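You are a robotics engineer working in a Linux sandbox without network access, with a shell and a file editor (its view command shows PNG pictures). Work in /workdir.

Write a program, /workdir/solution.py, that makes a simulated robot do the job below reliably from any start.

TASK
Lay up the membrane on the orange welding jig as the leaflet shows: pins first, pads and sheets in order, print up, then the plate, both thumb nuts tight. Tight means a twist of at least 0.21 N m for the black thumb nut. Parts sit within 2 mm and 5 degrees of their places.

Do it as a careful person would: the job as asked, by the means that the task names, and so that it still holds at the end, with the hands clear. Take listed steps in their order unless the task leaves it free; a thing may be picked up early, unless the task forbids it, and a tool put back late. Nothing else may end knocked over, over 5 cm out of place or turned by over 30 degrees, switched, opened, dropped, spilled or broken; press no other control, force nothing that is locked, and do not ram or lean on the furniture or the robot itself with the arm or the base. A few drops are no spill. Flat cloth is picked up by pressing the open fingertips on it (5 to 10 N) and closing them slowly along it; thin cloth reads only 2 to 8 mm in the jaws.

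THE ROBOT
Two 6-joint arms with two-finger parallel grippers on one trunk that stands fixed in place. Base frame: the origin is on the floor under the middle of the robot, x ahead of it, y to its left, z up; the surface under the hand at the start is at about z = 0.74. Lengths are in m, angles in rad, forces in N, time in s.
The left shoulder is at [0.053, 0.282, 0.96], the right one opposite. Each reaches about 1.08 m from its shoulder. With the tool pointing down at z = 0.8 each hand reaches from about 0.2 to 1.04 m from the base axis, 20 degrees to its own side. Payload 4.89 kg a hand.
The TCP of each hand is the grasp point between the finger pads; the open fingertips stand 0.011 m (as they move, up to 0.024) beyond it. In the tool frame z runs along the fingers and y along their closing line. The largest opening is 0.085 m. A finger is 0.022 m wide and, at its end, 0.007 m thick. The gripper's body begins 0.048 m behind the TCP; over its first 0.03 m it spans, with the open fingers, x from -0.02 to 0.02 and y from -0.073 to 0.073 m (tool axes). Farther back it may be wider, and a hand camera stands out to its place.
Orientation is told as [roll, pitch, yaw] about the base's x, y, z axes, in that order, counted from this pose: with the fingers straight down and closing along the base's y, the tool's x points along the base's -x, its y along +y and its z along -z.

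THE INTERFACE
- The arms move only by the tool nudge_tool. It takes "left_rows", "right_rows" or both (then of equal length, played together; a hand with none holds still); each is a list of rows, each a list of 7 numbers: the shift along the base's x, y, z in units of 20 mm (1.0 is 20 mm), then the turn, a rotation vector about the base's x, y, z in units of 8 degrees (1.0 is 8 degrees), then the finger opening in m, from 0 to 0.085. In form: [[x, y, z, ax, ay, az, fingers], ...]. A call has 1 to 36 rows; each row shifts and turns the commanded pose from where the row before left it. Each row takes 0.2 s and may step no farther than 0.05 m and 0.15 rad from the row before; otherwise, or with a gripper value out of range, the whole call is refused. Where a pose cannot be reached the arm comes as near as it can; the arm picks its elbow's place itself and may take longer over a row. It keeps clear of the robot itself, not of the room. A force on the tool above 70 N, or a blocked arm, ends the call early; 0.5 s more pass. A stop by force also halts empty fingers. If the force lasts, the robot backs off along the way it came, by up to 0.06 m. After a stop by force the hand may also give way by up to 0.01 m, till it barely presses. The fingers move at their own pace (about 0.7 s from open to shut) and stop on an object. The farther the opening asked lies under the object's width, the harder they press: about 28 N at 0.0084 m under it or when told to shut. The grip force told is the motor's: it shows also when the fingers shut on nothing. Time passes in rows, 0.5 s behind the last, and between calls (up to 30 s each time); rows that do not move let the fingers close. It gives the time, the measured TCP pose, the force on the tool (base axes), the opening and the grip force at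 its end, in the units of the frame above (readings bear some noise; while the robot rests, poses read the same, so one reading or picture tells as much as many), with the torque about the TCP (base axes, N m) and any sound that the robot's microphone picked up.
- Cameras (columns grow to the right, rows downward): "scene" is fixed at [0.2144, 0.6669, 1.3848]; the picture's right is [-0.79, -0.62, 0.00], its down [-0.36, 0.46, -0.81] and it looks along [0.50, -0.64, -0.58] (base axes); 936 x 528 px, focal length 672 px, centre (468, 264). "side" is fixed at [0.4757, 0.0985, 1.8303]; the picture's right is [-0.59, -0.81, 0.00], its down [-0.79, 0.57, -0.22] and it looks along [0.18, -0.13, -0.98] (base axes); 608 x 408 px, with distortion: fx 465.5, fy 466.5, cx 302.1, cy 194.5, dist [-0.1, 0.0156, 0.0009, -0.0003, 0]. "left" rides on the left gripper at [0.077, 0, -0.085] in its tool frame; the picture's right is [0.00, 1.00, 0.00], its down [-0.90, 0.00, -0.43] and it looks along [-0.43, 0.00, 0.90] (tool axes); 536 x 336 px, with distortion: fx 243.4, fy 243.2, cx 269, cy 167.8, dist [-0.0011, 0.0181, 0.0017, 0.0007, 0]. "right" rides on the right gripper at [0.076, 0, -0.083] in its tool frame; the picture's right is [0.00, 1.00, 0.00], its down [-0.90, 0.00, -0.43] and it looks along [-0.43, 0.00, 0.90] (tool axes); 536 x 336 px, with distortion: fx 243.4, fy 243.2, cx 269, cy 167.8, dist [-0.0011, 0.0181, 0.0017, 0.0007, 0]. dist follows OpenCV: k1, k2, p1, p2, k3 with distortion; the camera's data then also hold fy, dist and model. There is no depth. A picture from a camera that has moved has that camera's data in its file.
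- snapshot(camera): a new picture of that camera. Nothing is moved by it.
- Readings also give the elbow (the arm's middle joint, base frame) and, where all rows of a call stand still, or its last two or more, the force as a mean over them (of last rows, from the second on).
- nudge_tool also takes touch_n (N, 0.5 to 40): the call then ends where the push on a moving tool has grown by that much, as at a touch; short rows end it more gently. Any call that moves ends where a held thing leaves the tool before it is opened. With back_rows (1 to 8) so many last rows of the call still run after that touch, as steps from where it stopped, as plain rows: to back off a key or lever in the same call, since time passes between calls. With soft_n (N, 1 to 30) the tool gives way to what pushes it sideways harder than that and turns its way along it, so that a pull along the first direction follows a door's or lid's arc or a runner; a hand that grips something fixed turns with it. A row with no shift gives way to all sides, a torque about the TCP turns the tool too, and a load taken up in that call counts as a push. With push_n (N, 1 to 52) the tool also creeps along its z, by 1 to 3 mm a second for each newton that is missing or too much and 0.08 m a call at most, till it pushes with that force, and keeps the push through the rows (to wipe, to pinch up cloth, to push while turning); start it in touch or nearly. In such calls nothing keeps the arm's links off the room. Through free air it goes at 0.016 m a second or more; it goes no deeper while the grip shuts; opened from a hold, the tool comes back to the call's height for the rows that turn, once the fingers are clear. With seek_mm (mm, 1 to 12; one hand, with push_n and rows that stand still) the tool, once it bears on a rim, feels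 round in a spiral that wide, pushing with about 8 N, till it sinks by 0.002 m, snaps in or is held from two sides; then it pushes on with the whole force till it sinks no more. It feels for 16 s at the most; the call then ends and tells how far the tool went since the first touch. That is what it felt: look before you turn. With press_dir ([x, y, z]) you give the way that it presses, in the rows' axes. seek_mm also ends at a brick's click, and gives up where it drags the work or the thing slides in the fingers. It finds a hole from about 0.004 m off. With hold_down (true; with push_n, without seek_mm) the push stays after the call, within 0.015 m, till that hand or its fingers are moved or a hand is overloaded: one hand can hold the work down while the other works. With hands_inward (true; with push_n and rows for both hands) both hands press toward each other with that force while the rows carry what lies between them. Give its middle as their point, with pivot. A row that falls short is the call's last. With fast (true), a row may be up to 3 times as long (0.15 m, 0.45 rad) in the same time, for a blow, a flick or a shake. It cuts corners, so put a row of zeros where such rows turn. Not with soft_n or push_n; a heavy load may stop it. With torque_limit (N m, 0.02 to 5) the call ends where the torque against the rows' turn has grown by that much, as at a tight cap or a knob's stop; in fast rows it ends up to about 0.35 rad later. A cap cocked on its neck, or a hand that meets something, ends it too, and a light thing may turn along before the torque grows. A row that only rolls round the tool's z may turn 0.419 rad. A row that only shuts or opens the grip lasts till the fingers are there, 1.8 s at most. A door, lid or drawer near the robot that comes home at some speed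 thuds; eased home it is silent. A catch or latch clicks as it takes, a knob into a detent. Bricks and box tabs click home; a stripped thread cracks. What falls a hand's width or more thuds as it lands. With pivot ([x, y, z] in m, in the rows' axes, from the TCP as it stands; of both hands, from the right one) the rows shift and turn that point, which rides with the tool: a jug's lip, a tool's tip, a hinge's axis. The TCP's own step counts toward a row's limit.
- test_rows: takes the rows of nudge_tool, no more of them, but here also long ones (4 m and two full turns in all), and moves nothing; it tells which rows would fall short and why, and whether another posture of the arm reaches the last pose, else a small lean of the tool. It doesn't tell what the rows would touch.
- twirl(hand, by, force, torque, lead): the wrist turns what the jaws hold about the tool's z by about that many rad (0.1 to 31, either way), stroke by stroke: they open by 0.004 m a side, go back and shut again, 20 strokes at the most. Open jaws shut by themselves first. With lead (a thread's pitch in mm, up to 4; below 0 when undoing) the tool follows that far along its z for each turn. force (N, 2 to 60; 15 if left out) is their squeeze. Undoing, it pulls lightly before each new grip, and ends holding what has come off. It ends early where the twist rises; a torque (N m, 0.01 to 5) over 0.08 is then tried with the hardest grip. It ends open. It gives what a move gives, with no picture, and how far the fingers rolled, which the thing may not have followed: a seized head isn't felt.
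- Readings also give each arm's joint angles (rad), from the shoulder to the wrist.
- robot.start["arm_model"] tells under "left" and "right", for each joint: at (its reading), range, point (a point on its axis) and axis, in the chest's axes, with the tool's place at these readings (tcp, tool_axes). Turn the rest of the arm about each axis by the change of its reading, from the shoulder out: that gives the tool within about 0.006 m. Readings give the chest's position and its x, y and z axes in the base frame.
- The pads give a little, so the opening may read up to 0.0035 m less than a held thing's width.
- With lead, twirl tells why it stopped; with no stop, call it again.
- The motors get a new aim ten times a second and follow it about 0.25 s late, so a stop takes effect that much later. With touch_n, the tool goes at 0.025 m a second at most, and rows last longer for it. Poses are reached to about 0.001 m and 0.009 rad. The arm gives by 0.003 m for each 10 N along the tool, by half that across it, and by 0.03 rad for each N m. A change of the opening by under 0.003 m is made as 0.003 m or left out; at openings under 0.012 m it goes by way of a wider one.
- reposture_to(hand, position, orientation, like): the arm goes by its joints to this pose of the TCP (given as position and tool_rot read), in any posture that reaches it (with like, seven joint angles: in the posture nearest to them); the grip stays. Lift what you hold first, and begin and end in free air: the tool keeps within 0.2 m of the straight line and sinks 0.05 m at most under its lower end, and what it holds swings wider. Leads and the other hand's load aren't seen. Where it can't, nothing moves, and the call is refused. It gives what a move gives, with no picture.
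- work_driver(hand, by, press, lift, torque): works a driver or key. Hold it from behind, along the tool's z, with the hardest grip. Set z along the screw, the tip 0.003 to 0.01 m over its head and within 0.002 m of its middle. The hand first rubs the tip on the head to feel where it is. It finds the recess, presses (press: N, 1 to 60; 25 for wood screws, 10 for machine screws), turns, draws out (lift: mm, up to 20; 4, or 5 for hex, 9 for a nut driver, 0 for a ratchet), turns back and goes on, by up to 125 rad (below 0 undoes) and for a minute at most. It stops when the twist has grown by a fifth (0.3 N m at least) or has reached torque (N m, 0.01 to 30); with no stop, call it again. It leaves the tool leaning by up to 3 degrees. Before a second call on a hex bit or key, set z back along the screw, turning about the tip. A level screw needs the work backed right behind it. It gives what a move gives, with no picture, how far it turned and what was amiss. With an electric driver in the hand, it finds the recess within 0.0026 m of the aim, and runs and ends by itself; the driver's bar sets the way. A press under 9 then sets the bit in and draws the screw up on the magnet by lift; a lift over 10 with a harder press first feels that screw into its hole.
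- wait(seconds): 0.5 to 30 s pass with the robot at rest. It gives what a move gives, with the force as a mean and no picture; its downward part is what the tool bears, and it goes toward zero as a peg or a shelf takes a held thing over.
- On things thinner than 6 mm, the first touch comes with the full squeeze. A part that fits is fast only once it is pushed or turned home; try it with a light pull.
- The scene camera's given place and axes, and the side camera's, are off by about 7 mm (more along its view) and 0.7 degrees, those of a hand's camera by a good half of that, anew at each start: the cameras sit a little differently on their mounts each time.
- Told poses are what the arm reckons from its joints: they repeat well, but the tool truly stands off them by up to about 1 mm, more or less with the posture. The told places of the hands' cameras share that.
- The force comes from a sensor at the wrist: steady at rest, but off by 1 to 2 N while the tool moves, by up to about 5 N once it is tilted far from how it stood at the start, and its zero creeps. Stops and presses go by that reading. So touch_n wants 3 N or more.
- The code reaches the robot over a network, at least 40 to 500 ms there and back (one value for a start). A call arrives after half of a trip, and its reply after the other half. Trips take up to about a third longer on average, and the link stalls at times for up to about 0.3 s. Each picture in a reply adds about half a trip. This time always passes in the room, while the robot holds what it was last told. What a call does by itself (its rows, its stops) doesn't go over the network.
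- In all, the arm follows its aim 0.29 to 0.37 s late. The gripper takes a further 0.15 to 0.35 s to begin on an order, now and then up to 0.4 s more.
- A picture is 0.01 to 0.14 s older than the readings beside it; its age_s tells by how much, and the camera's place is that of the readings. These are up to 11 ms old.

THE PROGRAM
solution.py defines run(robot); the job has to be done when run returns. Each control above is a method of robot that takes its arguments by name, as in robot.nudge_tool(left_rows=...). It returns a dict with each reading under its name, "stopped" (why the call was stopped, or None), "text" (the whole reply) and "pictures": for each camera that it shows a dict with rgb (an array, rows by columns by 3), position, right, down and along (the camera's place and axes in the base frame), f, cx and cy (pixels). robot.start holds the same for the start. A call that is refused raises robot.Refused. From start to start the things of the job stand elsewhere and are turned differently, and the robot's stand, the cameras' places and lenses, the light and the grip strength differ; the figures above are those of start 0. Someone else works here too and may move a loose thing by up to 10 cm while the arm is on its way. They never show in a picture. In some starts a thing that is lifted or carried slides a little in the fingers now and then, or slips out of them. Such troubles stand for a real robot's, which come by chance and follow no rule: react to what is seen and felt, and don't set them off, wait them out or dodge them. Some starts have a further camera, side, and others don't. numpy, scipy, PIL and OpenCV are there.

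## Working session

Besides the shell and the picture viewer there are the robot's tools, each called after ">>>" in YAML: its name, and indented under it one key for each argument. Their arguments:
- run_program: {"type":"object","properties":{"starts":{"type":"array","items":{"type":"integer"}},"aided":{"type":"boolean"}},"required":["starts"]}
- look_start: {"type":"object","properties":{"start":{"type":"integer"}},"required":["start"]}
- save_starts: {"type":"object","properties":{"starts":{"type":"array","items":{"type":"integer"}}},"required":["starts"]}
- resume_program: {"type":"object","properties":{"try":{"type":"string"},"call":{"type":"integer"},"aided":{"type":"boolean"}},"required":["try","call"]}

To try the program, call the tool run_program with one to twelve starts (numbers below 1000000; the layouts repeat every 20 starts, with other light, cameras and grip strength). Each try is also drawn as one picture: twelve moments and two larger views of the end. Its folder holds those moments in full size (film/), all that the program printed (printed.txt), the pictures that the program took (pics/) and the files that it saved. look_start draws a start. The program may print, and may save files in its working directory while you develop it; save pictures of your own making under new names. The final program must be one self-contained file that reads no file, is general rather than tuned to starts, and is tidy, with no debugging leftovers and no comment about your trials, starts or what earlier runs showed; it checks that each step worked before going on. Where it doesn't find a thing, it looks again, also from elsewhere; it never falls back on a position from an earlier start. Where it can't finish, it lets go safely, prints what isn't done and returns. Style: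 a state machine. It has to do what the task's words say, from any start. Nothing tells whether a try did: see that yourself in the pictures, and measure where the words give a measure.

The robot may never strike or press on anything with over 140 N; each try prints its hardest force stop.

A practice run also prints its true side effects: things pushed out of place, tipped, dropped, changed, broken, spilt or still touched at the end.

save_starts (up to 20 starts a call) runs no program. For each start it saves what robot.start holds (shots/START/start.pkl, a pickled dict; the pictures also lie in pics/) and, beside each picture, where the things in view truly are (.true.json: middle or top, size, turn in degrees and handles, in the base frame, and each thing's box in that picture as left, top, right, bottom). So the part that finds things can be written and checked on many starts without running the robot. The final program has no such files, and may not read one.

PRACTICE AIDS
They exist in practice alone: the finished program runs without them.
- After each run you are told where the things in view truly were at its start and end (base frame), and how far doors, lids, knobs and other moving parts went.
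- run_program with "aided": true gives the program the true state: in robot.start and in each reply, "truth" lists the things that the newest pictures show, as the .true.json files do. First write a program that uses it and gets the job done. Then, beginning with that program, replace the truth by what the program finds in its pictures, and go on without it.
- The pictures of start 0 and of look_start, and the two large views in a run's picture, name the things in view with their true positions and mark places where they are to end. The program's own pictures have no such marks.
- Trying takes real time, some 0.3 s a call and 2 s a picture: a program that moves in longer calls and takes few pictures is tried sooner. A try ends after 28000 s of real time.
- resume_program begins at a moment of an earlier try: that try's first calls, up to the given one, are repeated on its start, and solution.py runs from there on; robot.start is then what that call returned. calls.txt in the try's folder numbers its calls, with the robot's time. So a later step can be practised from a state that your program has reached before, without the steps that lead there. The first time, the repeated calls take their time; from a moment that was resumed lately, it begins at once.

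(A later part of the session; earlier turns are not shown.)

>>> run_program:
  starts: [108,116,110,104,125,126,129,139,121,132]
  aided: true

```text
start 108: the program ran to its end; ended at 1081 s after 462 calls; force stops 0; side effects: none; picture: runs/019_start108/film.png
truly, at the start (base frame, m): silicone pad middle [0.682, 0.264, 0.769], turned -89.0 degrees; green circuit sheet middle [0.764, -0.328, 0.768], turned -91.0 degrees; yellow spacer sheet middle [0.764, 0.26, 0.768], turned -89.0 degrees; white circuit sheet middle [0.6, -0.326, 0.768], turned -91.0 degrees; blue face sheet middle [0.6, 0.262, 0.768], turned -89.0 degrees; silicone pad middle [0.682, -0.33, 0.769], turned -91.0 degrees; pressure plate middle [0.79, -0.014, 0.744], turned -87.0 degrees; register pin middle [0.693, 0.052, 0.745], turned 93.0 degrees; register pin middle [0.73, -0.033, 0.758], turned -90.0 degrees; register pin middle [0.73, -0.075, 0.758], turned -90.0 degrees; black thumb nut middle [0.723, 0.097, 0.749], turned -99.0 degrees; black thumb nut middle [0.486, -0.292, 0.749], turned -158.0 degrees; keycap middle [0.664, 0.472, 0.751], turned -91.0 degrees; keycap middle [0.617, 0.47, 0.751], turned -85.0 degrees; keycap middle [0.715, 0.473, 0.751], turned -88.0 degrees; keycap middle [0.763, 0.471, 0.751], turned -88.0 degrees
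truly, at the end (base frame, m): silicone pad middle [0.62, -0.032, 0.769], turned -90.0 degrees; green circuit sheet middle [0.62, -0.032, 0.771], turned -90.0 degrees; yellow spacer sheet middle [0.62, -0.032, 0.772], turned -90.0 degrees; white circuit sheet middle [0.62, -0.032, 0.773], turned -90.0 degrees; blue face sheet middle [0.62, -0.033, 0.774], turned -90.0 degrees; silicone pad middle [0.62, -0.032, 0.776], turned -90.0 degrees; pressure plate middle [0.62, -0.033, 0.782], turned -90.0 degrees; register pin middle [0.608, 0.05, 0.77], turned 95.0 degrees; register pin middle [0.632, 0.049, 0.77], turned -49.0 degrees; register pin middle [0.62, -0.115, 0.77], turned -39.0 degrees; black thumb nut middle [0.62, 0.075, 0.794], turned -53.0 degrees; black thumb nut middle [0.62, -0.141, 0.794], turned -83.0 degrees; keycap middle [0.617, 0.47, 0.751], turned -85.0 degrees; keycap middle [0.615, 0.524, 0.751], turned -91.0 degrees; keycap middle [0.615, 0.574, 0.751], turned -93.0 degrees; keycap middle [0.664, 0.472, 0.751], turned -91.0 degrees
[6] lay_layer: the right arm was INJECTED DROP
[7] carry_layer: the left arm was INJECTED DROP
[8] lay_layer: the pad is not in the jaws
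[9] pick: the fingers met something on their way to the plate
steps 12 t 1081 cpu 94 injected 3

start 116: the program ran to its end; ended at 1569 s after 618 calls; force stops 0; side effects: none; picture: runs/019_start116/film.png
truly, at the start (base frame, m): silicone pad middle [0.732, 0.414, 0.769], turned -89.0 degrees; green circuit sheet middle [0.814, -0.178, 0.768], turned -91.0 degrees; yellow spacer sheet middle [0.814, 0.41, 0.768], turned -89.0 degrees; white circuit sheet middle [0.65, -0.176, 0.768], turned -91.0 degrees; blue face sheet middle [0.65, 0.412, 0.768], turned -89.0 degrees; silicone pad middle [0.732, -0.18, 0.769], turned -91.0 degrees; pressure plate middle [0.86, 0.106, 0.744], turned -86.0 degrees; register pin middle [0.775, 0.205, 0.754], turned 169.0 degrees; register pin middle [0.78, 0.117, 0.758], turned -90.0 degrees; register pin middle [0.78, 0.075, 0.758], turned -90.0 degrees; black thumb nut middle [0.786, 0.014, 0.749], turned -79.0 degrees; keycap middle [0.667, 0.62, 0.751], turned -85.0 degrees; keycap middle [0.714, 0.622, 0.751], turned -91.0 degrees; keycap middle [0.765, 0.623, 0.751], turned -88.0 degrees; keycap middle [0.665, 0.674, 0.751], turned -91.0 degrees; keycap middle [0.813, 0.621, 0.751], turned -88.0 degrees
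truly, at the end (base frame, m): silicone pad middle [0.67, 0.118, 0.769], turned -90.0 degrees; green circuit sheet middle [0.67, 0.117, 0.771], turned -90.0 degrees; yellow spacer sheet middle [0.671, 0.117, 0.772], turned -90.0 degrees; white circuit sheet middle [0.67, 0.117, 0.773], turned -90.0 degrees; blue face sheet middle [0.67, 0.117, 0.774], turned -90.0 degrees; silicone pad middle [0.67, 0.117, 0.776], turned -90.0 degrees; pressure plate middle [0.671, 0.118, 0.782], turned -90.0 degrees; register pin middle [0.682, 0.2, 0.771], turned -161.0 degrees; register pin middle [0.658, 0.2, 0.77], turned -50.0 degrees; register pin middle [0.67, 0.036, 0.771], turned -121.0 degrees; black thumb nut middle [0.67, 0.225, 0.794], turned -155.0 degrees; black thumb nut middle [0.67, 0.009, 0.794], turned 160.0 degrees; keycap middle [0.667, 0.62, 0.751], turned -85.0 degrees; keycap middle [0.665, 0.674, 0.751], turned -91.0 degrees; keycap middle [0.714, 0.622, 0.751], turned -91.0 degrees; keycap middle [0.665, 0.724, 0.751], turned -93.0 degrees
[6] carry_layer: the left arm was INJECTED DROP
[6] check_layer: the white is not seen on the stack
[7] carry_layer: the left arm was INJECTED DROP
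[8] carry_layer: the right arm was INJECTED DROP
[9] carry_layer: the left arm was stopped in row 7 (left hand): the held thing left the tool; the commanded pose i
[10] start_nut: the left arm was INJECTED DROP
[11] start_nut: the left arm was INJECTED DROP
[11] inspect: the nut is not where it seemed to be
steps 12 t 1569 cpu 125 injected 5

start 110: the program ran to its end; ended at 846 s after 446 calls; force stops 0; side effects: none; picture: runs/019_start110/film.png
truly, at the start (base frame, m): silicone pad middle [0.832, 0.414, 0.769], turned -89.0 degrees; green circuit sheet middle [0.914, -0.178, 0.768], turned -91.0 degrees; yellow spacer sheet middle [0.914, 0.41, 0.768], turned -89.0 degrees; white circuit sheet middle [0.75, -0.176, 0.768], turned -91.0 degrees; blue face sheet middle [0.75, 0.412, 0.768], turned -89.0 degrees; silicone pad middle [0.832, -0.18, 0.769], turned -91.0 degrees; pressure plate middle [0.94, 0.135, 0.744], turned -90.0 degrees; register pin middle [0.843, 0.203, 0.745], turned 92.0 degrees; register pin middle [0.831, 0.169, 0.754], turned -4.0 degrees; register pin middle [0.837, 0.055, 0.754], turned 57.0 degrees; black thumb nut middle [0.872, 0.232, 0.749], turned 83.0 degrees; black thumb nut middle [0.842, -0.003, 0.749], turned 75.0 degrees
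truly, at the end (base frame, m): silicone pad middle [0.832, 0.414, 0.769], turned -89.0 degrees; green circuit sheet middle [0.914, -0.178, 0.768], turned -91.0 degrees; yellow spacer sheet middle [0.914, 0.41, 0.768], turned -89.0 degrees; white circuit sheet middle [0.75, -0.176, 0.768], turned -91.0 degrees; blue face sheet middle [0.75, 0.412, 0.768], turned -89.0 degrees; silicone pad middle [0.832, -0.18, 0.769], turned -91.0 degrees; pressure plate middle [0.94, 0.135, 0.744], turned -90.0 degrees; register pin middle [0.77, 0.035, 0.77], turned 164.0 degrees; register pin middle [0.782, 0.2, 0.77], turned -46.0 degrees; register pin middle [0.907, 0.027, 0.745], turned -2.0 degrees; black thumb nut middle [0.872, 0.232, 0.749], turned 83.0 degrees; black thumb nut middle [0.841, -0.005, 0.749], turned 73.0 degrees; keycap middle [0.767, 0.62, 0.751], turned -85.0 degrees; keycap middle [0.765, 0.674, 0.751], turned -91.0 degrees; keycap middle [0.814, 0.622, 0.751], turned -91.0 degrees; keycap middle [0.816, 0.673, 0.751], turned -94.0 degrees
[0] insert_pin: the left arm was INJECTED DROP
[1] inspect: the pin is not where it seemed to be
[1] inspect: the pin is not where it seemed to be
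[2] choose: no pin can be gripped
[2] choose: no pin can be gripped
[2] choose: no pin can be gripped
[2] choose: no pin can be gripped
[2] choose: no pin is in sight
[2] choose: no pin can be gripped
[2] choose: no pin can be gripped
[2] pick: the pin is not in the jaws
[2] choose: no pin can be gripped
[2] Not done: pin, pad, green, yellow, white, blue, pad, plate, nut, nut
steps 2 t 846 cpu 136 injected 1

start 104: the program ran to its end; ended at 4108 s after 752 calls; force stops 0; side effects: none; picture: runs/019_start104/film.png
truly, at the start (base frame, m): silicone pad middle [0.832, 0.364, 0.769], turned -89.0 degrees; green circuit sheet middle [0.914, -0.228, 0.768], turned -91.0 degrees; yellow spacer sheet middle [0.914, 0.36, 0.768], turned -89.0 degrees; white circuit sheet middle [0.75, -0.226, 0.768], turned -91.0 degrees; blue face sheet middle [0.75, 0.362, 0.768], turned -89.0 degrees; silicone pad middle [0.832, -0.23, 0.769], turned -91.0 degrees; pressure plate middle [0.952, 0.087, 0.744], turned -93.0 degrees; register pin middle [0.602, 0.221, 0.754], turned -94.0 degrees; register pin middle [0.88, 0.067, 0.758], turned -90.0 degrees; register pin middle [0.858, -0.033, 0.754], turned 120.0 degrees; black thumb nut middle [0.601, 0.299, 0.749], turned 160.0 degrees; black thumb nut middle [0.907, -0.086, 0.749], turned -129.0 degrees
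truly, at the end (base frame, m): silicone pad middle [0.77, 0.068, 0.769], turned -90.0 degrees; green circuit sheet middle [0.77, 0.067, 0.771], turned -90.0 degrees; yellow spacer sheet middle [0.77, 0.067, 0.772], turned -90.0 degrees; white circuit sheet middle [0.77, 0.068, 0.773], turned -90.0 degrees; blue face sheet middle [0.77, 0.067, 0.774], turned -90.0 degrees; silicone pad middle [0.77, 0.067, 0.776], turned -90.0 degrees; pressure plate middle [0.771, 0.068, 0.782], turned -90.0 degrees; register pin middle [0.758, 0.149, 0.77], turned -43.0 degrees; register pin middle [0.782, 0.149, 0.77], turned -110.0 degrees; black thumb nut middle [0.77, -0.041, 0.794], turned -154.0 degrees; black thumb nut middle [0.77, 0.175, 0.794], turned 153.0 degrees; keycap middle [0.767, 0.57, 0.751], turned -85.0 degrees; keycap middle [0.765, 0.624, 0.751], turned -91.0 degrees; keycap middle [0.765, 0.674, 0.751], turned -93.0 degrees; keycap middle [0.814, 0.572, 0.751], turned -91.0 degrees; keycap middle [0.816, 0.623, 0.751], turned -94.0 degrees
[3] carry_layer: the right arm was stopped in row 8 (right hand): the held thing left the tool; the commanded pose
[6] lay_layer: the right arm was INJECTED DROP
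[9] carry_layer: the left arm was INJECTED DROP
[10] start_nut: the left arm was INJECTED DROP
[10] start_nut: the left arm was stopped in row 8 (left hand): the held thing left the tool; the commanded pose is 
[10] set_down: the right arm was stopped in row 11 (right hand): the held thing left the tool; the commanded pose i
[11] set_down: the right arm was stopped in row 8 (right hand): the held thing left the tool; the commanded pose is
[11] tighten: the nut does not get tight
[11] tighten: the nut does not get tight
[11] tighten: the nut does not get tight
[11] tighten: the nut does not get tight
[11] tighten: the nut does not get tight
[11] tighten: the nut does not get tight
[11] tighten: the nut does not get tight
[11] Not done: nut
steps 11 t 4108 cpu 124 injected 3

start 125: the program ran to its end; ended at 910 s after 559 calls; force stops 0; side effects: none; picture: runs/019_start125/film.png
truly, at the start (base frame, m): silicone pad middle [0.782, 0.364, 0.769], turned -89.0 degrees; green circuit sheet middle [0.864, -0.228, 0.768], turned -91.0 degrees; yellow spacer sheet middle [0.864, 0.36, 0.768], turned -89.0 degrees; white circuit sheet middle [0.7, -0.226, 0.768], turned -91.0 degrees; blue face sheet middle [0.7, 0.362, 0.768], turned -89.0 degrees; silicone pad middle [0.782, -0.23, 0.769], turned -91.0 degrees; pressure plate middle [0.887, 0.054, 0.744], turned -84.0 degrees; register pin middle [0.807, 0.182, 0.754], turned 176.0 degrees; register pin middle [0.782, 0.084, 0.754], turned 83.0 degrees; register pin middle [0.786, 0.029, 0.754], turned -56.0 degrees; black thumb nut middle [1.097, 0.223, 0.749], turned 18.0 degrees; black thumb nut middle [0.579, -0.139, 0.749], turned 151.0 degrees
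truly, at the end (base frame, m): silicone pad middle [0.72, 0.067, 0.776], turned -90.0 degrees; green circuit sheet middle [0.72, 0.067, 0.771], turned -90.0 degrees; yellow spacer sheet middle [0.72, 0.068, 0.772], turned -90.0 degrees; white circuit sheet middle [0.72, 0.067, 0.773], turned -90.0 degrees; blue face sheet middle [0.72, 0.067, 0.774], turned -90.0 degrees; silicone pad middle [0.72, 0.067, 0.769], turned -90.0 degrees; pressure plate middle [0.787, 0.063, 0.752], turned -90.0 degrees; register pin middle [0.72, -0.015, 0.771], turned -19.0 degrees; black thumb nut middle [1.097, 0.223, 0.749], turned 18.0 degrees; black thumb nut middle [0.579, -0.139, 0.749], turned 151.0 degrees; keycap middle [0.717, 0.57, 0.751], turned -85.0 degrees; keycap middle [0.715, 0.624, 0.751], turned -91.0 degrees; keycap middle [0.715, 0.674, 0.751], turned -93.0 degrees; keycap middle [0.764, 0.572, 0.751], turned -91.0 degrees; keycap middle [0.766, 0.623, 0.751], turned -94.0 degrees; keycap middle [0.716, 0.723, 0.751], turned -90.0 degrees
[0] insert_pin: the left arm was INJECTED DROP
[0] set_down: the left arm was stopped in row 8 (left hand): the held thing left the tool; the commanded pose is n
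[0] pick: the pin is not in the jaws
[5] carry_layer: the left arm was INJECTED DROP
[6] carry_layer: the right arm was INJECTED DROP
[8] lay_layer: the pad is not in the jaws
[9] carry_layer: the left arm was INJECTED DROP
[9] choose: no plate can be gripped
[9] choose: no plate can be gripped
[9] choose: no plate can be gripped
[9] choose: no plate can be gripped
[9] choose: no plate can be gripped
[9] choose: no plate can be gripped
[9] choose: no plate can be gripped
[9] choose: no plate can be gripped
[9] Not done: plate, nut, nut
steps 9 t 910 cpu 116 injected 5

start 126: the program ran to its end; ended at 1424 s after 580 calls; force stops 0; side effects: none; picture: runs/019_start126/film.png
truly, at the start (base frame, m): silicone pad middle [0.832, 0.264, 0.769], turned -89.0 degrees; green circuit sheet middle [0.914, -0.328, 0.768], turned -91.0 degrees; yellow spacer sheet middle [0.914, 0.26, 0.768], turned -89.0 degrees; white circuit sheet middle [0.75, -0.326, 0.768], turned -91.0 degrees; blue face sheet middle [0.75, 0.262, 0.768], turned -89.0 degrees; silicone pad middle [0.832, -0.33, 0.769], turned -91.0 degrees; pressure plate middle [0.944, -0.077, 0.744], turned -96.0 degrees; register pin middle [0.968, 0.098, 0.754], turned -165.0 degrees; register pin middle [0.88, -0.033, 0.758], turned -90.0 degrees; register pin middle [0.837, -0.147, 0.754], turned 34.0 degrees; black thumb nut middle [0.977, 0.14, 0.749], turned -12.0 degrees; black thumb nut middle [0.815, -0.2, 0.749], turned 144.0 degrees
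truly, at the end (base frame, m): silicone pad middle [0.77, -0.032, 0.769], turned -90.0 degrees; green circuit sheet middle [0.77, -0.033, 0.771], turned -90.0 degrees; yellow spacer sheet middle [0.77, -0.033, 0.772], turned -90.0 degrees; white circuit sheet middle [0.769, -0.033, 0.773], turned -90.0 degrees; blue face sheet middle [0.77, -0.032, 0.774], turned -90.0 degrees; silicone pad middle [0.77, -0.032, 0.776], turned -90.0 degrees; pressure plate middle [0.77, -0.033, 0.782], turned -90.0 degrees; register pin middle [0.782, 0.049, 0.77], turned -34.0 degrees; register pin middle [0.758, 0.05, 0.77], turned 80.0 degrees; register pin middle [0.77, -0.115, 0.77], turned 83.0 degrees; black thumb nut middle [0.77, 0.075, 0.794], turned -146.0 degrees; black thumb nut middle [0.77, -0.141, 0.794], turned 121.0 degrees; keycap middle [0.767, 0.47, 0.751], turned -85.0 degrees; keycap middle [0.765, 0.524, 0.751], turned -91.0 degrees; keycap middle [0.765, 0.574, 0.751], turned -93.0 degrees; keycap middle [0.766, 0.623, 0.751], turned -90.0 degrees
[1] insert_pin: the right arm was INJECTED DROP
[3] carry_layer: the right arm was INJECTED DROP
[5] carry_layer: the left arm was INJECTED DROP
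[8] carry_layer: the right arm was INJECTED DROP
[11] start_nut: the left arm was INJECTED DROP
steps 12 t 1424 cpu 122 injected 5

start 129: the program ran to its end; ended at 1129 s after 491 calls; force stops 1, the hardest at 70 N; side effects: none; picture: runs/019_start129/film.png
truly, at the start (base frame, m): silicone pad middle [0.832, 0.364, 0.769], turned -89.0 degrees; green circuit sheet middle [0.914, -0.228, 0.768], turned -91.0 degrees; yellow spacer sheet middle [0.914, 0.36, 0.768], turned -89.0 degrees; white circuit sheet middle [0.75, -0.226, 0.768], turned -91.0 degrees; blue face sheet middle [0.75, 0.362, 0.768], turned -89.0 degrees; silicone pad middle [0.832, -0.23, 0.769], turned -91.0 degrees; pressure plate middle [0.947, 0.084, 0.744], turned -91.0 degrees; register pin middle [0.89, 0.155, 0.754], turned 83.0 degrees; register pin middle [0.833, 0.067, 0.754], turned -47.0 degrees; register pin middle [0.88, 0.025, 0.758], turned -90.0 degrees; black thumb nut middle [0.636, 0.276, 0.749], turned -66.0 degrees; black thumb nut middle [0.843, 0.013, 0.749], turned -12.0 degrees; keycap middle [0.767, 0.57, 0.751], turned -85.0 degrees
truly, at the end (base frame, m): silicone pad middle [0.77, 0.068, 0.776], turned -90.0 degrees; green circuit sheet middle [0.77, 0.067, 0.771], turned -90.0 degrees; yellow spacer sheet middle [0.77, 0.067, 0.772], turned -90.0 degrees; white circuit sheet middle [0.77, 0.067, 0.773], turned -90.0 degrees; blue face sheet middle [0.77, 0.067, 0.774], turned -90.0 degrees; silicone pad middle [0.77, 0.067, 0.769], turned -90.0 degrees; pressure plate middle [0.77, 0.066, 0.782], turned -90.0 degrees; black thumb nut middle [0.77, 0.175, 0.794], turned -162.0 degrees; black thumb nut middle [0.77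, -0.041, 0.794], turned -102.0 degrees; keycap middle [0.767, 0.57, 0.751], turned -85.0 degrees; keycap middle [0.765, 0.624, 0.751], turned -91.0 degrees; keycap middle [0.765, 0.674, 0.751], turned -93.0 degrees; keycap middle [0.814, 0.572, 0.751], turned -91.0 degrees; keycap middle [0.816, 0.623, 0.751], turned -94.0 degrees; keycap middle [0.766, 0.723, 0.751], turned -90.0 degrees
[4] carry_layer: the right arm was INJECTED DROP
[9] carry_layer: the left arm was INJECTED DROP
[11] start_nut: the left arm was INJECTED DROP
steps 12 t 1129 cpu 98 injected 3

start 139: the program ran to its end; ended at 538 s after 322 calls; force stops 0; side effects: none; picture: runs/019_start139/film.png
truly, at the start (base frame, m): silicone pad middle [0.782, 0.414, 0.769], turned -89.0 degrees; green circuit sheet middle [0.864, -0.178, 0.768], turned -91.0 degrees; yellow spacer sheet middle [0.864, 0.41, 0.768], turned -89.0 degrees; white circuit sheet middle [0.7, -0.176, 0.768], turned -91.0 degrees; blue face sheet middle [0.7, 0.412, 0.768], turned -89.0 degrees; silicone pad middle [0.782, -0.18, 0.769], turned -91.0 degrees; pressure plate middle [0.92, 0.135, 0.744], turned -92.0 degrees; register pin middle [0.82, 0.252, 0.754], turned 161.0 degrees; register pin middle [0.83, 0.117, 0.758], turned -90.0 degrees; register pin middle [0.785, 0.092, 0.754], turned 122.0 degrees; black thumb nut middle [0.935, 0.308, 0.749], turned 92.0 degrees; black thumb nut middle [0.84, 0.015, 0.749], turned -103.0 degrees
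truly, at the end (base frame, m): silicone pad middle [0.72, 0.117, 0.769], turned -90.0 degrees; green circuit sheet middle [0.72, 0.118, 0.771], turned -90.0 degrees; yellow spacer sheet middle [0.72, 0.118, 0.773], turned -90.0 degrees; white circuit sheet middle [0.628, 0.027, 0.74], turned -83.0 degrees; blue face sheet middle [0.7, 0.412, 0.768], turned -89.0 degrees; silicone pad middle [0.782, -0.18, 0.769], turned -91.0 degrees; pressure plate middle [0.92, 0.135, 0.744], turned -92.0 degrees; register pin middle [0.732, 0.199, 0.77], turned 102.0 degrees; register pin middle [0.72, 0.035, 0.77], turned -148.0 degrees; register pin middle [0.708, 0.2, 0.77], turned 162.0 degrees; black thumb nut middle [0.935, 0.308, 0.749], turned 92.0 degrees; black thumb nut middle [0.84, 0.015, 0.749], turned -103.0 degrees; keycap middle [0.717, 0.62, 0.751], turned -85.0 degrees; keycap middle [0.715, 0.674, 0.751], turned -91.0 degrees; keycap middle [0.764, 0.622, 0.751], turned -91.0 degrees; keycap middle [0.715, 0.724, 0.751], turned -93.0 degrees
[6] carry_layer: the left arm was INJECTED DROP
[6] choose: no white can be gripped
[6] choose: no white can be gripped
[6] choose: no white can be gripped
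[6] choose: no white can be gripped
[6] choose: no white can be gripped
[6] choose: no white can be gripped
[6] choose: no white can be gripped
[6] choose: no white can be gripped
[6] Not done: white, blue, pad, plate, nut, nut
steps 6 t 538 cpu 68 injected 1

start 121: the program ran to its end; ended at 1107 s after 473 calls; force stops 0; side effects: none; picture: runs/019_start121/film.png
truly, at the start (base frame, m): silicone pad middle [0.632, 0.314, 0.769], turned -89.0 degrees; green circuit sheet middle [0.714, -0.278, 0.768], turned -91.0 degrees; yellow spacer sheet middle [0.714, 0.31, 0.768], turned -89.0 degrees; white circuit sheet middle [0.55, -0.276, 0.768], turned -91.0 degrees; blue face sheet middle [0.55, 0.312, 0.768], turned -89.0 degrees; silicone pad middle [0.632, -0.28, 0.769], turned -91.0 degrees; pressure plate middle [0.76, 0.015, 0.744], turned -92.0 degrees; register pin middle [0.68, 0.059, 0.758], turned -90.0 degrees; register pin middle [0.702, 0.025, 0.754], turned 26.0 degrees; register pin middle [0.488, -0.024, 0.754], turned -21.0 degrees; black thumb nut middle [0.805, 0.235, 0.749], turned 113.0 degrees; black thumb nut middle [0.399, -0.318, 0.749], turned -126.0 degrees; keycap middle [0.713, 0.521, 0.751], turned -88.0 degrees; keycap middle [0.665, 0.523, 0.751], turned -88.0 degrees; keycap middle [0.614, 0.522, 0.751], turned -91.0 degrees; keycap middle [0.567, 0.52, 0.751], turned -85.0 degrees
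truly, at the end (base frame, m): silicone pad middle [0.57, 0.017, 0.769], turned -90.0 degrees; green circuit sheet middle [0.57, 0.017, 0.771], turned -90.0 degrees; yellow spacer sheet middle [0.57, 0.017, 0.772], turned -90.0 degrees; white circuit sheet middle [0.57, 0.017, 0.773], turned -90.0 degrees; blue face sheet middle [0.57, 0.017, 0.774], turned -90.0 degrees; silicone pad middle [0.57, 0.017, 0.776], turned -90.0 degrees; pressure plate middle [0.57, 0.018, 0.782], turned -90.0 degrees; register pin middle [0.57, -0.065, 0.77], turned 39.0 degrees; black thumb nut middle [0.57, 0.125, 0.794], turned 61.0 degrees; black thumb nut middle [0.57, -0.091, 0.794], turned -38.0 degrees; keycap middle [0.567, 0.52, 0.751], turned -85.0 degrees; keycap middle [0.565, 0.574, 0.751], turned -91.0 degrees; keycap middle [0.614, 0.522, 0.751], turned -91.0 degrees; keycap middle [0.565, 0.624, 0.751], turned -93.0 degrees; keycap middle [0.616, 0.573, 0.751], turned -94.0 degrees; keycap middle [0.613, 0.621, 0.751], turned -85.0 degrees
[7] carry_layer: the left arm was INJECTED DROP
[7] inspect: the blue is not where it seemed to be
[9] carry_layer: the right arm was INJECTED DROP
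[11] start_nut: the right arm was INJECTED DROP
steps 12 t 1107 cpu 88 injected 3

start 132: the program ran to its end; ended at 1064 s after 468 calls; force stops 0; side effects: none; picture: runs/019_start132/film.png
truly, at the start (base frame, m): silicone pad middle [0.682, 0.314, 0.769], turned -89.0 degrees; green circuit sheet middle [0.764, -0.278, 0.768], turned -91.0 degrees; yellow spacer sheet middle [0.764, 0.31, 0.768], turned -89.0 degrees; white circuit sheet middle [0.6, -0.276, 0.768], turned -91.0 degrees; blue face sheet middle [0.6, 0.312, 0.768], turned -89.0 degrees; silicone pad middle [0.682, -0.28, 0.769], turned -91.0 degrees; pressure plate middle [0.8, 0.025, 0.744], turned -97.0 degrees; register pin middle [0.431, 0.272, 0.754], turned -3.0 degrees; register pin middle [0.73, 0.017, 0.758], turned -90.0 degrees; register pin middle [0.844, -0.155, 0.754], turned 142.0 degrees; black thumb nut middle [0.488, 0.147, 0.749], turned 98.0 degrees; black thumb nut middle [0.856, -0.26, 0.749], turned -121.0 degrees; leaflet middle [0.964, 0.017, 0.873], turned -90.0 degrees; keycap middle [0.664, 0.522, 0.751], turned -91.0 degrees; keycap middle [0.715, 0.523, 0.751], turned -88.0 degrees; keycap middle [0.617, 0.52, 0.751], turned -85.0 degrees
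truly, at the end (base frame, m): silicone pad middle [0.62, 0.018, 0.776], turned -90.0 degrees; green circuit sheet middle [0.62, 0.017, 0.771], turned -90.0 degrees; yellow spacer sheet middle [0.62, 0.017, 0.772], turned -90.0 degrees; white circuit sheet middle [0.62, 0.017, 0.773], turned -90.0 degrees; blue face sheet middle [0.62, 0.017, 0.774], turned -90.0 degrees; silicone pad middle [0.62, 0.017, 0.769], turned -90.0 degrees; pressure plate middle [0.621, 0.017, 0.782], turned -90.0 degrees; register pin middle [0.608, 0.099, 0.77], turned 27.0 degrees; register pin middle [0.632, 0.099, 0.77], turned -110.0 degrees; register pin middle [0.62, -0.064, 0.771], turned -79.0 degrees; black thumb nut middle [0.62, 0.125, 0.794], turned -5.0 degrees; black thumb nut middle [0.62, -0.091, 0.794], turned -85.0 degrees; keycap middle [0.617, 0.52, 0.751], turned -85.0 degrees; keycap middle [0.615, 0.574, 0.751], turned -91.0 degrees; keycap middle [0.664, 0.522, 0.751], turned -91.0 degrees; keycap middle [0.615, 0.624, 0.751], turned -93.0 degrees
[1] insert_pin: the right arm was INJECTED DROP
[6] carry_layer: the right arm was INJECTED DROP
[7] carry_layer: the left arm was INJECTED DROP
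steps 12 t 1064 cpu 92 injected 3
```

```bash
cd /workdir; grep -a -n "force on the tool\b.*70\|above 70\|blocked" runs/019_start129/log.txt | cut -c1-400; grep -a -n -i "force" runs/019_start129/calls.txt | head -3 | cut -c1-300; echo; grep -a "twirl" runs/019_start104/log.txt | sed 's/{[^}]*}//' | cut -c1-420 | head -8
```

```text
315:   394 r nudge_tool n=12 {'touch_n': 4.0} p=[0.773, 0.0669, 0.796] rot=[0.003, 0.0, -1.572] F=[-1.3, -0.2, -0.2] T=[0.0, -0.11, 0.01] w=0.0 16.8 stops so far: 1, the hardest at 70 N | stopped in row 12 (right hand): the force on the tool passed its limit at 70 N (the readings are from after the stop); the commanded pose is now the measured one

   979 r twirl n=0  p=[0.7699, -0.0407, 0.8232] rot=[0.0, -0.003, -2.262] F=[-0.1, 0.3, -0.3] T=[-0.01, 0.04, -0.02] w=0.044 0.0 fingers rolled: 19.373 | strokes: 7
   1042 r twirl n=0  p=[0.7695, -0.0413, 0.8204] rot=[-0.007, -0.004, -2.267] F=[-0.2, 0.4, -0.9] T=[0.0, 0.0, -0.03] w=0.044 0.0 fingers rolled: 15.708 | strokes: 6
   1088 r twirl n=0  p=[0.7698, -0.0412, 0.8197] rot=[0.019, 0.006, 0.702] F=[-0.6, 0.9, -0.8] T=[-0.1, -0.06, 0.0] w=0.044 0.0 fingers rolled: 6.301 | strokes: 5 | stopped: the twist at the wrist rose to the torque asked for
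   1282 l twirl n=0  p=[0.7708, 0.1762, 0.8179] rot=[0.0, -0.01, -2.801] F=[-1.4, -0.8, -0.6] T=[0.11, -0.21, -0.01] w=0.044 0.0 fingers rolled: 16.93 | strokes: 6
   1346 l twirl n=0  p=[0.7707, 0.1757, 0.818] rot=[-0.007, 0.004, -2.805] F=[-0.2, -0.5, -0.3] T=[0.07, -0.05, -0.01] w=0.044 0.0 fingers rolled: 15.708 | strokes: 6
   1416 l twirl n=0  p=[0.7708, 0.1761, 0.8178] rot=[-0.007, 0.011, -2.806] F=[-1.0, -0.2, -0.5] T=[0.02, -0.16, 0.0] w=0.044 0.1 fingers rolled: 15.708 | strokes: 6
   1481 l twirl n=0  p=[0.7689, 0.1748, 0.8177] rot=[0.007, 0.008, -2.81] F=[0.1, -0.8, -0.5] T=[0.12, -0.01, -0.01] w=0.044 0.0 fingers rolled: 15.708 | strokes: 6
   1544 l twirl n=0  p=[0.7698, 0.1753, 0.8181] rot=[0.007, 0.005, -2.814] F=[0.3, 0.3, 0.1] T=[-0.05, 0.02, -0.03] w=0.044 0.1 fingers rolled: 15.708 | strokes: 6
```

```bash
cd /workdir && W=300 tmp/lg 019_start129 "passed its limit" 14 12 | grep -v "look #"; echo; W=300 tmp/lg 019_start104 "1282 l twirl" 22 1 | grep -v "look #"; grep -a "twirl" runs/019_start104/log.txt | sed 's/{[^}]*}//' | cut -c1-200 | sed -n '9,14p;40,46p'
```

```text
   inhand share 0.91 n 110 d [-0.1  0.  -0. ] rot [ 0.02 -0.09  0.01] truth [0.77,0.068,0.804] yaw -90.0 tilt 1 err [-0.3 -0.7 -0.2]
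   378 r n=2 {} p=[0.7704,0.0888,0.8178] rot=[-0.012,-0.005,-1.566] F=[-0.5,0.2,-0.5] T=[-0.04,-0.06,0.01] w=0.0497 20.1 
   inhand share 0.89 n 107 d [-0.5 -0.2  0.1] rot [-0.04 -0.04  0.03] truth [0.77,0.068,0.805] yaw -90.0 tilt 1 err [-0.6 -1.1 -0.4]
   380 r n=2 {} p=[0.7705,0.089,0.8169] rot=[-0.012,-0.005,-1.574] F=[-0.9,0.2,-0.3] T=[-0.03,-0.12,0.01] w=0.0497 20.0 
   383 r n=9 {'touch_n': 6.0} p=[0.7704,0.0891,0.7936] rot=[-0.012,-0.005,-1.574] F=[-0.1,-0.9,-0.9] T=[0.12,-0.02,0.01] w=0.0497 20.7 
   inhand share 0.87 n 104 d [ 0.5 -0.   0.8] rot [-0.09 -0.3  -0.02] truth [0.77,0.068,0.781] yaw -90.0 tilt 1 err [-0.3 -0.8  0.2]
   386 r n=3 {} p=[0.7705,0.0891,0.7937] rot=[-0.012,-0.005,-1.574] F=[-0.6,-1.0,-0.7] T=[0.13,-0.09,0.01] w=0.0588 0.0 
   387 r n=4 {} p=[0.7704,0.0892,0.836] rot=[-0.012,-0.005,-1.574] F=[-0.4,0.3,-1.8] T=[-0.04,-0.05,-0.01] w=0.0588 0.1 
== 387 step 4 check_layer
   388 r n=2 {} p=[0.7685,0.1019,0.861] rot=[0.005,0.0,-1.566] F=[-0.9,-0.2,-1.6] T=[0.03,-0.13,0.0] w=0.0848 0.0 
   391 r n=3 {} p=[0.7733,0.0672,0.8245] rot=[0.002,0.002,-1.572] F=[-0.6,0.7,-0.8] T=[-0.1,-0.08,0.01] w=0.0 28.2 
   394 r n=12 {'touch_n': 4.0} p=[0.773,0.0669,0.796] rot=[0.003,0.0,-1.572] F=[-1.3,-0.2,-0.2] T=[0.0,-0.11,0.01] w=0.0 16.8 stops so far: 1,the hardest at 70 N | stopped in row 12 (right hand): the force on the tool passed its limit at 70 N (the readings are from after the stop); 
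   395 r n=2 {} p=[0.7732,0.0672,0.8352] rot=[0.005,0.002,-1.573] F=[-0.9,0.8,-1.4] T=[-0.14,-0.13,0.0] w=0.0 0.1 stops so far: 1,the hardest at 70 N
   feel check_layer green 0.1
== 395 step 4 next_step
== 395 step 5 choose
   plan yellow [0.9135 0.361  0.7688] tilt 0 yaw 1 left c1.8 o0.064 g[-0. 32. 13.] ang[-89.  -0.   0.] -> seat [0.77  0.068 0.772] ang[-90.   0.   0.] truth [0.914,0.36,0.768] yaw -89.0 tilt 0 err [-0.5  1.   0.8] cpu 0.7
== 395 step 5 inspect
   399 r n=15 {} p=[0.4594,-0.4352,0.9793] rot=[0.002,0.0,-0.003] F=[-1.0,0.7,-1.0] T=[-0.11,-0.14,0.0] w=0.0 0.0 stops so far: 1,the hardest at 70 N
   403 l n=13 {} p=[0.9435,0.3435,0.8558] rot=[0.002,0.005,-1.557] F=[-0.6,-0.2,0.1] T=[0.03,-0.07,0.02] w=0.0852 0.0 stops so far: 1,the hardest at 70 N
   404 l n=3 {} p=[0.8727,0.3826,0.8567] rot=[0.0,0.0,-1.557] F=[0.0,-0.1,-0.4] T=[0.02,0.02,0.0] w=0.0852 0.0 stops so far: 1,the hardest at 70 N
   406 l n=2 {} p=[0.9127,0.3931,0.8565] rot=[-0.003,0.0,-1.557] F=[-0.4,0.0,0.0] T=[-0.02,-0.04,0.02] w=0.0852 0.1 stops so far: 1,the hardest at 70 N

   1195 l n=3 {} p=[0.6281,-0.0529,0.8432] rot=[0.001,0.002,-0.52] F=[0.1,-0.1,-0.6] T=[0.02,0.0,-0.02] w=0.0853 0.1 
   1197 l n=2 {} p=[0.64,-0.0136,0.8431] rot=[-0.001,0.002,-0.527] F=[0.5,-0.7,-0.5] T=[0.08,0.07,-0.01] w=0.0853 0.0 
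   confirm True 3 nut [ 0.6399 -0.0132  0.748 ] tilt 0 yaw 180 -> nut [ 0.6385 -0.0139  0.7491] tilt 0 yaw 180 score 0.44 truth [0.638,-0.014,0.749] yaw 18.0 tilt 180 err [0.5 0.1 0.1]
   plan nut [ 0.6385 -0.0139  0.7491] tilt 0 yaw 180 left c0.8 o0.044 g[-0.  0. 29.] ang[-30.   0.   0.] -> seat [0.77  0.175 0.786] ang[-90.   0.   0.] truth [0.638,-0.014,0.749] yaw 18.0 tilt 180 err [0.5 0.1 0.1] cpu 0.3
== 1197 step 11 pick
   1200 l n=2 {} p=[0.6389,-0.0139,0.8383] rot=[0.001,0.002,-0.527] F=[-0.2,-0.2,-0.4] T=[0.03,-0.02,0.0] w=0.044 0.1 
   1201 l n=3 {} p=[0.6385,-0.0138,0.7869] rot=[0.001,0.002,-0.527] F=[-0.4,-1.1,-0.4] T=[0.15,-0.06,0.0] w=0.044 0.0 
   1203 l n=7 {'touch_n': 5.0} p=[0.6386,-0.0139,0.7691] rot=[0.001,0.002,-0.527] F=[0.1,-0.4,0.5] T=[0.07,0.02,-0.01] w=0.044 0.1 
   1206 l n=3 {} p=[0.6385,-0.0139,0.7691] rot=[0.0,0.002,-0.519] F=[0.0,0.0,0.1] T=[0.0,0.0,0.0] w=0.0293 19.4 
== 1206 step 11 start_nut
   1208 l n=8 {} p=[0.6385,-0.0135,0.8455] rot=[0.0,0.002,-0.519] F=[-0.1,0.4,-1.4] T=[-0.03,0.0,-0.03] w=0.0293 19.4 
   1212 l n=12 {} p=[0.7698,0.1748,0.8458] rot=[-0.002,-0.005,-1.573] F=[-1.1,-1.2,-0.8] T=[0.16,-0.17,0.0] w=0.0293 19.3 
   inhand share 0.42 n 15 d [-0.  -1.3  0. ] rot [0. 0. 0.] truth [0.77,0.175,0.825] yaw -42.0 tilt 180 err [-0.3 -1.6  0.6]
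   1214 l n=2 {} p=[0.7697,0.175,0.8315] rot=[-0.002,-0.005,-1.573] F=[-0.1,0.1,0.2] T=[-0.02,-0.01,0.0] w=0.0293 19.8 
   inhand share 0.42 n 15 d [ 0.  -1.2  0. ] rot [0. 0. 0.] truth [0.77,0.175,0.811] yaw -42.0 tilt 180 err [-0.3 -1.3  0.3]
   1216 l n=6 {'touch_n': 4.0} p=[0.7699,0.1749,0.8175] rot=[-0.002,-0.005,-1.573] F=[-0.7,-0.5,0.4] T=[0.07,-0.11,-0.01] w=0.0293 19.6 
== 1216 step 11 tighten
   1282 l twirl n=0 {'hand': 'left','by': 31,'lead': 1.25,'torque': 0.3} p=[0.7708,0.1762,0.8179] rot=[0.0,-0.01,-2.801] F=[-1.4,-0.8,-0.6] T=[0.11,-0.21,-0.01] w=0.044 0.0 fingers rolled: 16.93 | strokes: 6
   1346 l twirl n=0 {'hand': 'left','by': 31,'lead': 1.25,'torque': 0.3} p=[0.7707,0.1757,0.818] rot=[-0.007,0.004,-2.805] F=[-0.2,-0.5,-0.3] T=[0.07,-0.05,-0.01] w=0.044 0.0 fingers rolled: 15.708 | strokes: 6
   1616 l twirl n=0  p=[0.7703, 0.1733, 0.8213] rot=[0.003, -0.01, -2.815] F=[-0.7, 0.3, -0.7] T=[-0.06, -0.13, 0.0] w=0.0435 0.0 fingers rolled: 15.708 | strokes: 6
   1718 l twirl n=0  p=[0.7703, 0.1758, 0.8116] rot=[0.004, -0.011, -2.796] F=[0.0, -0.3, -0.2] T=[0.03, -0.01, -0.01] w=0.0447 0.0 fingers rolled: 16.93 | strokes: 6
   1782 l twirl n=0  p=[0.7704, 0.1761, 0.8117] rot=[-0.005, -0.019, -2.801] F=[0.2, -0.4, -0.2] T=[0.05, 0.01, 0.0] w=0.0447 0.0 fingers rolled: 15.708 | strokes: 6
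   1847 l twirl n=0  p=[0.7711, 0.1755, 0.8128] rot=[-0.002, -0.017, -2.8] F=[-0.7, 0.0, 0.0] T=[0.0, -0.1, -0.01] w=0.0445 0.0 fingers rolled: 15.708 | strokes: 6
   1911 l twirl n=0  p=[0.7705, 0.1758, 0.8144] rot=[-0.016, -0.012, -2.801] F=[-0.2, -0.5, -0.9] T=[0.06, -0.04, -0.01] w=0.044 0.0 fingers rolled: 15.708 | strokes: 6
   1976 l twirl n=0  p=[0.7708, 0.1764, 0.8182] rot=[-0.016, -0.009, -2.803] F=[-0.6, -0.6, 0.0] T=[0.08, -0.1, -0.01] w=0.044 0.1 fingers rolled: 15.708 | strokes: 6
   3780 l twirl n=0  p=[0.7711, 0.1749, 0.8112] rot=[-0.01, 0.002, -2.789] F=[0.3, -1.2, -0.9] T=[0.19, 0.02, -0.01] w=0.0445 0.1 fingers rolled: 20.246 | strokes: 7
   3844 l twirl n=0  p=[0.7704, 0.1756, 0.8129] rot=[0.0, -0.003, -2.789] F=[0.2, -0.7, -0.1] T=[0.11, -0.02, 0.01] w=0.044 0.1 fingers rolled: 15.708 | strokes: 6
   3909 l twirl n=0  p=[0.7701, 0.1756, 0.813] rot=[-0.009, 0.01, -2.796] F=[0.1, 0.1, -0.2] T=[0.0, 0.0, -0.01] w=0.044 0.0 fingers rolled: 15.708 | strokes: 6
   3974 l twirl n=0  p=[0.7695, 0.1748, 0.8141] rot=[-0.003, 0.007, -2.794] F=[-0.7, -0.4, 0.1] T=[0.06, -0.13, 0.0] w=0.044 0.0 fingers rolled: 15.708 | strokes: 6
   4039 l twirl n=0  p=[0.7694, 0.1748, 0.8152] rot=[0.002, -0.002, -2.792] F=[-0.7, -0.4, -0.5] T=[0.08, -0.14, -0.01] w=0.044 0.0 fingers rolled: 15.708 | strokes: 6
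   4102 l twirl n=0  p=[0.7703, 0.1759, 0.8153] rot=[0.012, -0.007, -2.805] F=[0.4, 0.4, -0.2] T=[-0.04, 0.03, -0.01] w=0.044 0.1 fingers rolled: 15.708 | strokes: 6
```

```bash
cd /workdir && grep -a "^== \|plan \|confirm\|TROUBLE\|INJECT\|parts" runs/019_start104/log.txt | awk '/step 10 choose/{f=1} f' | grep -av "^== " | cut -c1-250 | head -42; grep -a -n "look #" runs/019_start104/log.txt | awk -F: -v n=$(grep -a -n "== 1197 step 11 pick" runs/019_start104/log.txt | cut -d: -f1) '$1<n' | tail -1; ls -la runs/019_start104/data.pkl
```

```text
   plan nut [0.6007 0.2987 0.7488] tilt 0 yaw 180 left c0.7 o0.044 g[-0.  0. 29.] ang[-0.  0.  0.] -> seat [0.77  0.175 0.786] ang[-90.   0.   0.] truth [0.601, 0.299, 0.749] yaw 160.0 tilt 0 err [-0.3 -0.3 -0.2] cpu 1.2
   confirm True 3 nut [0.6007 0.2987 0.7488] tilt 0 yaw 180 -> nut [0.601 0.299 0.749] tilt 0 yaw 180 score 0.93 truth [0.601, 0.299, 0.749] yaw 160.0 tilt 0 err [-0. -0. -0.]
   plan nut [0.601 0.299 0.749] tilt 0 yaw 180 left c0.7 o0.044 g[-0.  0. 29.] ang[-0.  0.  0.] -> seat [0.77  0.175 0.786] ang[-90.   0.   0.] truth [0.601, 0.299, 0.749] yaw 160.0 tilt 0 err [-0. -0. -0.] cpu 0.4
!! INJECT nut at [-0.169  0.232  0.032]
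!! TROUBLE start_nut the left arm was INJECTED DROP
   parts [] missing [] cpu 2.6
   plan nut [0.6003 0.298  0.7484] tilt 0 yaw 180 left c1.2 o0.044 g[-0.  0. 29.] ang[10.  0.  0.] -> seat [0.77  0.175 0.786] ang[-90.   0.   0.] truth [0.601, 0.299, 0.749] yaw 164.0 tilt 0 err [-0.7 -1.  -0.6] cpu 1.2
   confirm True 3 nut [0.6003 0.298  0.7484] tilt 0 yaw 180 -> nut [0.6008 0.2985 0.7491] tilt 0 yaw 180 score 0.94 truth [0.601, 0.299, 0.749] yaw 164.0 tilt 0 err [-0.2 -0.5  0.1]
   plan nut [0.6008 0.2985 0.7491] tilt 0 yaw 180 left c1.2 o0.044 g[-0.  0. 29.] ang[10.  0.  0.] -> seat [0.77  0.175 0.786] ang[-90.   0.   0.] truth [0.601, 0.299, 0.749] yaw 164.0 tilt 0 err [-0.2 -0.5  0.1] cpu 0.4
!! TROUBLE start_nut the left arm was stopped in row 8 (left hand): the held thing left the tool; the commanded pose is now the measured one
   parts ['nut [0.6428 0.2148 0.748 ] tilt 180 yaw 63'] missing [] cpu 3.0
   plan nut [0.6428 0.2148 0.748 ] tilt 180 yaw 63 right c22.5 o0.044 g[-0. 11. -6.] ang[-80.  54.   9.] -> rest1.6 [0.64  0.138 0.755] ang[90. 36. -0.] truth [0.642, 0.216, 0.749] yaw 153.0 tilt 180 err [ 0.8 -1.2 -1. ] cpu 2.9
   confirm True 3 nut [0.6428 0.2148 0.748 ] tilt 180 yaw 63 -> nut [0.643  0.2146 0.748 ] tilt 180 yaw -15 score 1.30 truth [0.642, 0.216, 0.749] yaw 153.0 tilt 180 err [ 1.  -1.4 -1. ]
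   plan nut [0.643  0.2146 0.748 ] tilt 180 yaw -15 right c22.5 o0.044 g[-0. 11. -6.] ang[-80.  54.   9.] -> rest1.6 [0.64  0.138 0.755] ang[90. 36. -0.] truth [0.642, 0.216, 0.749] yaw 153.0 tilt 180 err [ 1.  -1.4 -1. ] cpu 2.2
!! TROUBLE set_down the right arm was stopped in row 11 (right hand): the held thing left the tool; the commanded pose is now the measured one
   parts ['nut [0.7631 0.2257 0.7501] tilt 23 yaw -177'] missing [] cpu 2.0
   plan nut [0.7631 0.2257 0.7501] tilt 23 yaw -177 left c12.0 o0.043 g[ 0.  7. 27.] ang[-87.   0.   0.] -> rest0.0 [0.64  0.147 0.74 ] ang[-0.  0. 23.] truth [0.762, 0.227, 0.751] yaw -66.0 tilt 16 err [ 1.1 -1.3 -0.9] cpu 1.3
   confirm True 3 nut [0.7631 0.2257 0.7501] tilt 23 yaw -177 -> nut [0.7622 0.2258 0.7516] tilt 20 yaw -175 score 1.39 truth [0.762, 0.227, 0.751] yaw -66.0 tilt 16 err [ 0.2 -1.2  0.6]
   plan nut [0.7622 0.2258 0.7516] tilt 20 yaw -175 left c12.2 o0.044 g[ 0.  6. 28.] ang[-85.   0.   0.] -> rest0.0 [0.64  0.147 0.74 ] ang[-0.  0. 20.] truth [0.762, 0.227, 0.751] yaw -66.0 tilt 16 err [ 0.2 -1.2  0.6] cpu 1.5
   plan nut [0.6399 0.1468 0.748 ] tilt 0 yaw 180 right c1.2 o0.044 g[-0.  0. 29.] ang[30.  0.  0.] -> seat [ 0.77  -0.041  0.785] ang[80.  0.  0.] truth [0.637, 0.146, 0.749] yaw 17.0 tilt 0 err [ 2.9  0.8 -1. ] cpu 1.6
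   confirm True 3 nut [0.6399 0.1468 0.748 ] tilt 0 yaw 180 -> nut [0.6373 0.1458 0.7482] tilt 0 yaw 180 score 0.86 truth [0.637, 0.146, 0.749] yaw 17.0 tilt 0 err [ 0.3 -0.2 -0.8]
   plan nut [0.6373 0.1458 0.7482] tilt 0 yaw 180 right c1.2 o0.044 g[-0.  0. 29.] ang[30.  0.  0.] -> seat [ 0.77  -0.041  0.785] ang[80.  0.  0.] truth [0.637, 0.146, 0.749] yaw 17.0 tilt 0 err [ 0.3 -0.2 -0.8] cpu 0.4
   plan nut [ 0.906  -0.086   0.7494] tilt 0 yaw 180 right c11.5 o0.044 g[-0. -3. 27.] ang[-110.   11.   -4.] -> rest0.0 [ 0.64  -0.013  0.74 ] ang[30. -6. 10.] truth [0.907, -0.086, 0.749] yaw -129.0 tilt 0 err [-1.   0.   0.4] cpu 1.0
   confirm True 3 nut [ 0.906  -0.086   0.7494] tilt 0 yaw 180 -> nut [ 0.9069 -0.0863  0.7495] tilt 0 yaw 180 score 0.68 truth [0.907, -0.086, 0.749] yaw -129.0 tilt 0 err [-0.1 -0.3  0.5]
   plan nut [ 0.9069 -0.0863  0.7495] tilt 0 yaw 180 right c11.5 o0.044 g[-0. -3. 27.] ang[-110.   11.   -4.] -> rest0.0 [ 0.64  -0.013  0.74 ] ang[30. -6. 10.] truth [0.907, -0.086, 0.749] yaw -129.0 tilt 0 err [-0.1 -0.3  0.5] cpu 0.8
!! TROUBLE set_down the right arm was stopped in row 8 (right hand): the held thing left the tool; the commanded pose is now the measured one
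   parts ['nut [ 0.8723 -0.1278  0.748 ] tilt 180 yaw 73'] missing [] cpu 4.0
   plan nut [ 0.8723 -0.1278  0.748 ] tilt 180 yaw 73 left c24.0 o0.044 g[-0. 11. -6.] ang[ 90. -54.   0.] -> rest1.6 [ 0.64  -0.005  0.755] ang[-90. -36.  -0.] truth [0.872, -0.127, 0.749] yaw 118.0 tilt 180 err [ 0.3 -0.8 -1. ] cpu 1.3
   confirm True 3 nut [ 0.8723 -0.1278  0.748 ] tilt 180 yaw 73 -> nut [ 0.8721 -0.1257  0.7496] tilt 0 yaw 180 score 0.90 truth [0.872, -0.127, 0.749] yaw 118.0 tilt 180 err [0.1 1.3 0.6]
   plan nut [ 0.8721 -0.1257  0.7496] tilt 0 yaw 180 left c12.5 o0.044 g[-0. -8. 28.] ang[100. -28.  -5.] -> rest0.0 [ 0.64  -0.013  0.74 ] ang[ 0.  0. 29.] truth [0.872, -0.127, 0.749] yaw 118.0 tilt 180 err [0.1 1.3 0.6] cpu 1.7
   plan nut [ 0.6399 -0.0132  0.748 ] tilt 0 yaw 180 left c0.8 o0.044 g[-0.  0. 29.] ang[-30.   0.   0.] -> seat [0.77  0.175 0.786] ang[-90.   0.   0.] truth [0.638, -0.014, 0.749] yaw 18.0 tilt 180 err [ 1.9  0.8 -1. ] cpu 0.4
   confirm True 3 nut [ 0.6399 -0.0132  0.748 ] tilt 0 yaw 180 -> nut [ 0.6385 -0.0139  0.7491] tilt 0 yaw 180 score 0.44 truth [0.638, -0.014, 0.749] yaw 18.0 tilt 180 err [0.5 0.1 0.1]
   plan nut [ 0.6385 -0.0139  0.7491] tilt 0 yaw 180 left c0.8 o0.044 g[-0.  0. 29.] ang[-30.   0.   0.] -> seat [0.77  0.175 0.786] ang[-90.   0.   0.] truth [0.638, -0.014, 0.749] yaw 18.0 tilt 180 err [0.5 0.1 0.1] cpu 0.3
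!! TROUBLE tighten the nut does not get tight
   parts ['nut [0.7694 0.1748 0.7885] tilt 0 yaw 180'] missing [] cpu 0.2
   plan nut [0.7694 0.1748 0.7885] tilt 0 yaw 180 left c1.8 o0.044 g[-0.  0. 31.] ang[-90.   0.   0.] -> seat [0.77  0.175 0.786] ang[-40.   0.   0.] truth [0.77, 0.175, 0.794] yaw -116.0 tilt 180 err [-0.6 -0.2 -5.5] cpu 0.2
   confirm True 3 nut [0.7694 0.1748 0.7885] tilt 0 yaw 180 -> nut [0.7696 0.1748 0.7882] tilt 0 yaw 180 score 0.65 truth [0.77, 0.175, 0.794] yaw -116.0 tilt 180 err [-0.4 -0.2 -5.8]
   plan nut [0.7696 0.1748 0.7882] tilt 0 yaw 180 left c1.9 o0.044 g[-0.  0. 31.] ang[-90.   0.   0.] -> seat [0.77  0.175 0.786] ang[-40.   0.   0.] truth [0.77, 0.175, 0.794] yaw -116.0 tilt 180 err [-0.4 -0.2 -5.8] cpu 0.3
!! TROUBLE tighten the nut does not get tight
   parts ['nut [0.7691 0.1748 0.7885] tilt 0 yaw 180'] missing [] cpu 0.2
   plan nut [0.7691 0.1748 0.7885] tilt 0 yaw 180 left c2.3 o0.044 g[-0.  0. 31.] ang[90.  0.  0.] -> seat [0.77  0.175 0.786] ang[-40.   0.   0.] truth [0.769, 0.175, 0.794] yaw 177.0 tilt 180 err [ 0.1 -0.2 -5.5] cpu 0.2
   confirm True 3 nut [0.7691 0.1748 0.7885] tilt 0 yaw 180 -> nut [0.7687 0.1744 0.7882] tilt 0 yaw 180 score 0.60 truth [0.769, 0.175, 0.794] yaw 177.0 tilt 180 err [-0.3 -0.6 -5.8]
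797:   look #160
-rw-r--r-- 1 agent agent 50556654 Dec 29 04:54 runs/019_start104/data.pkl
```

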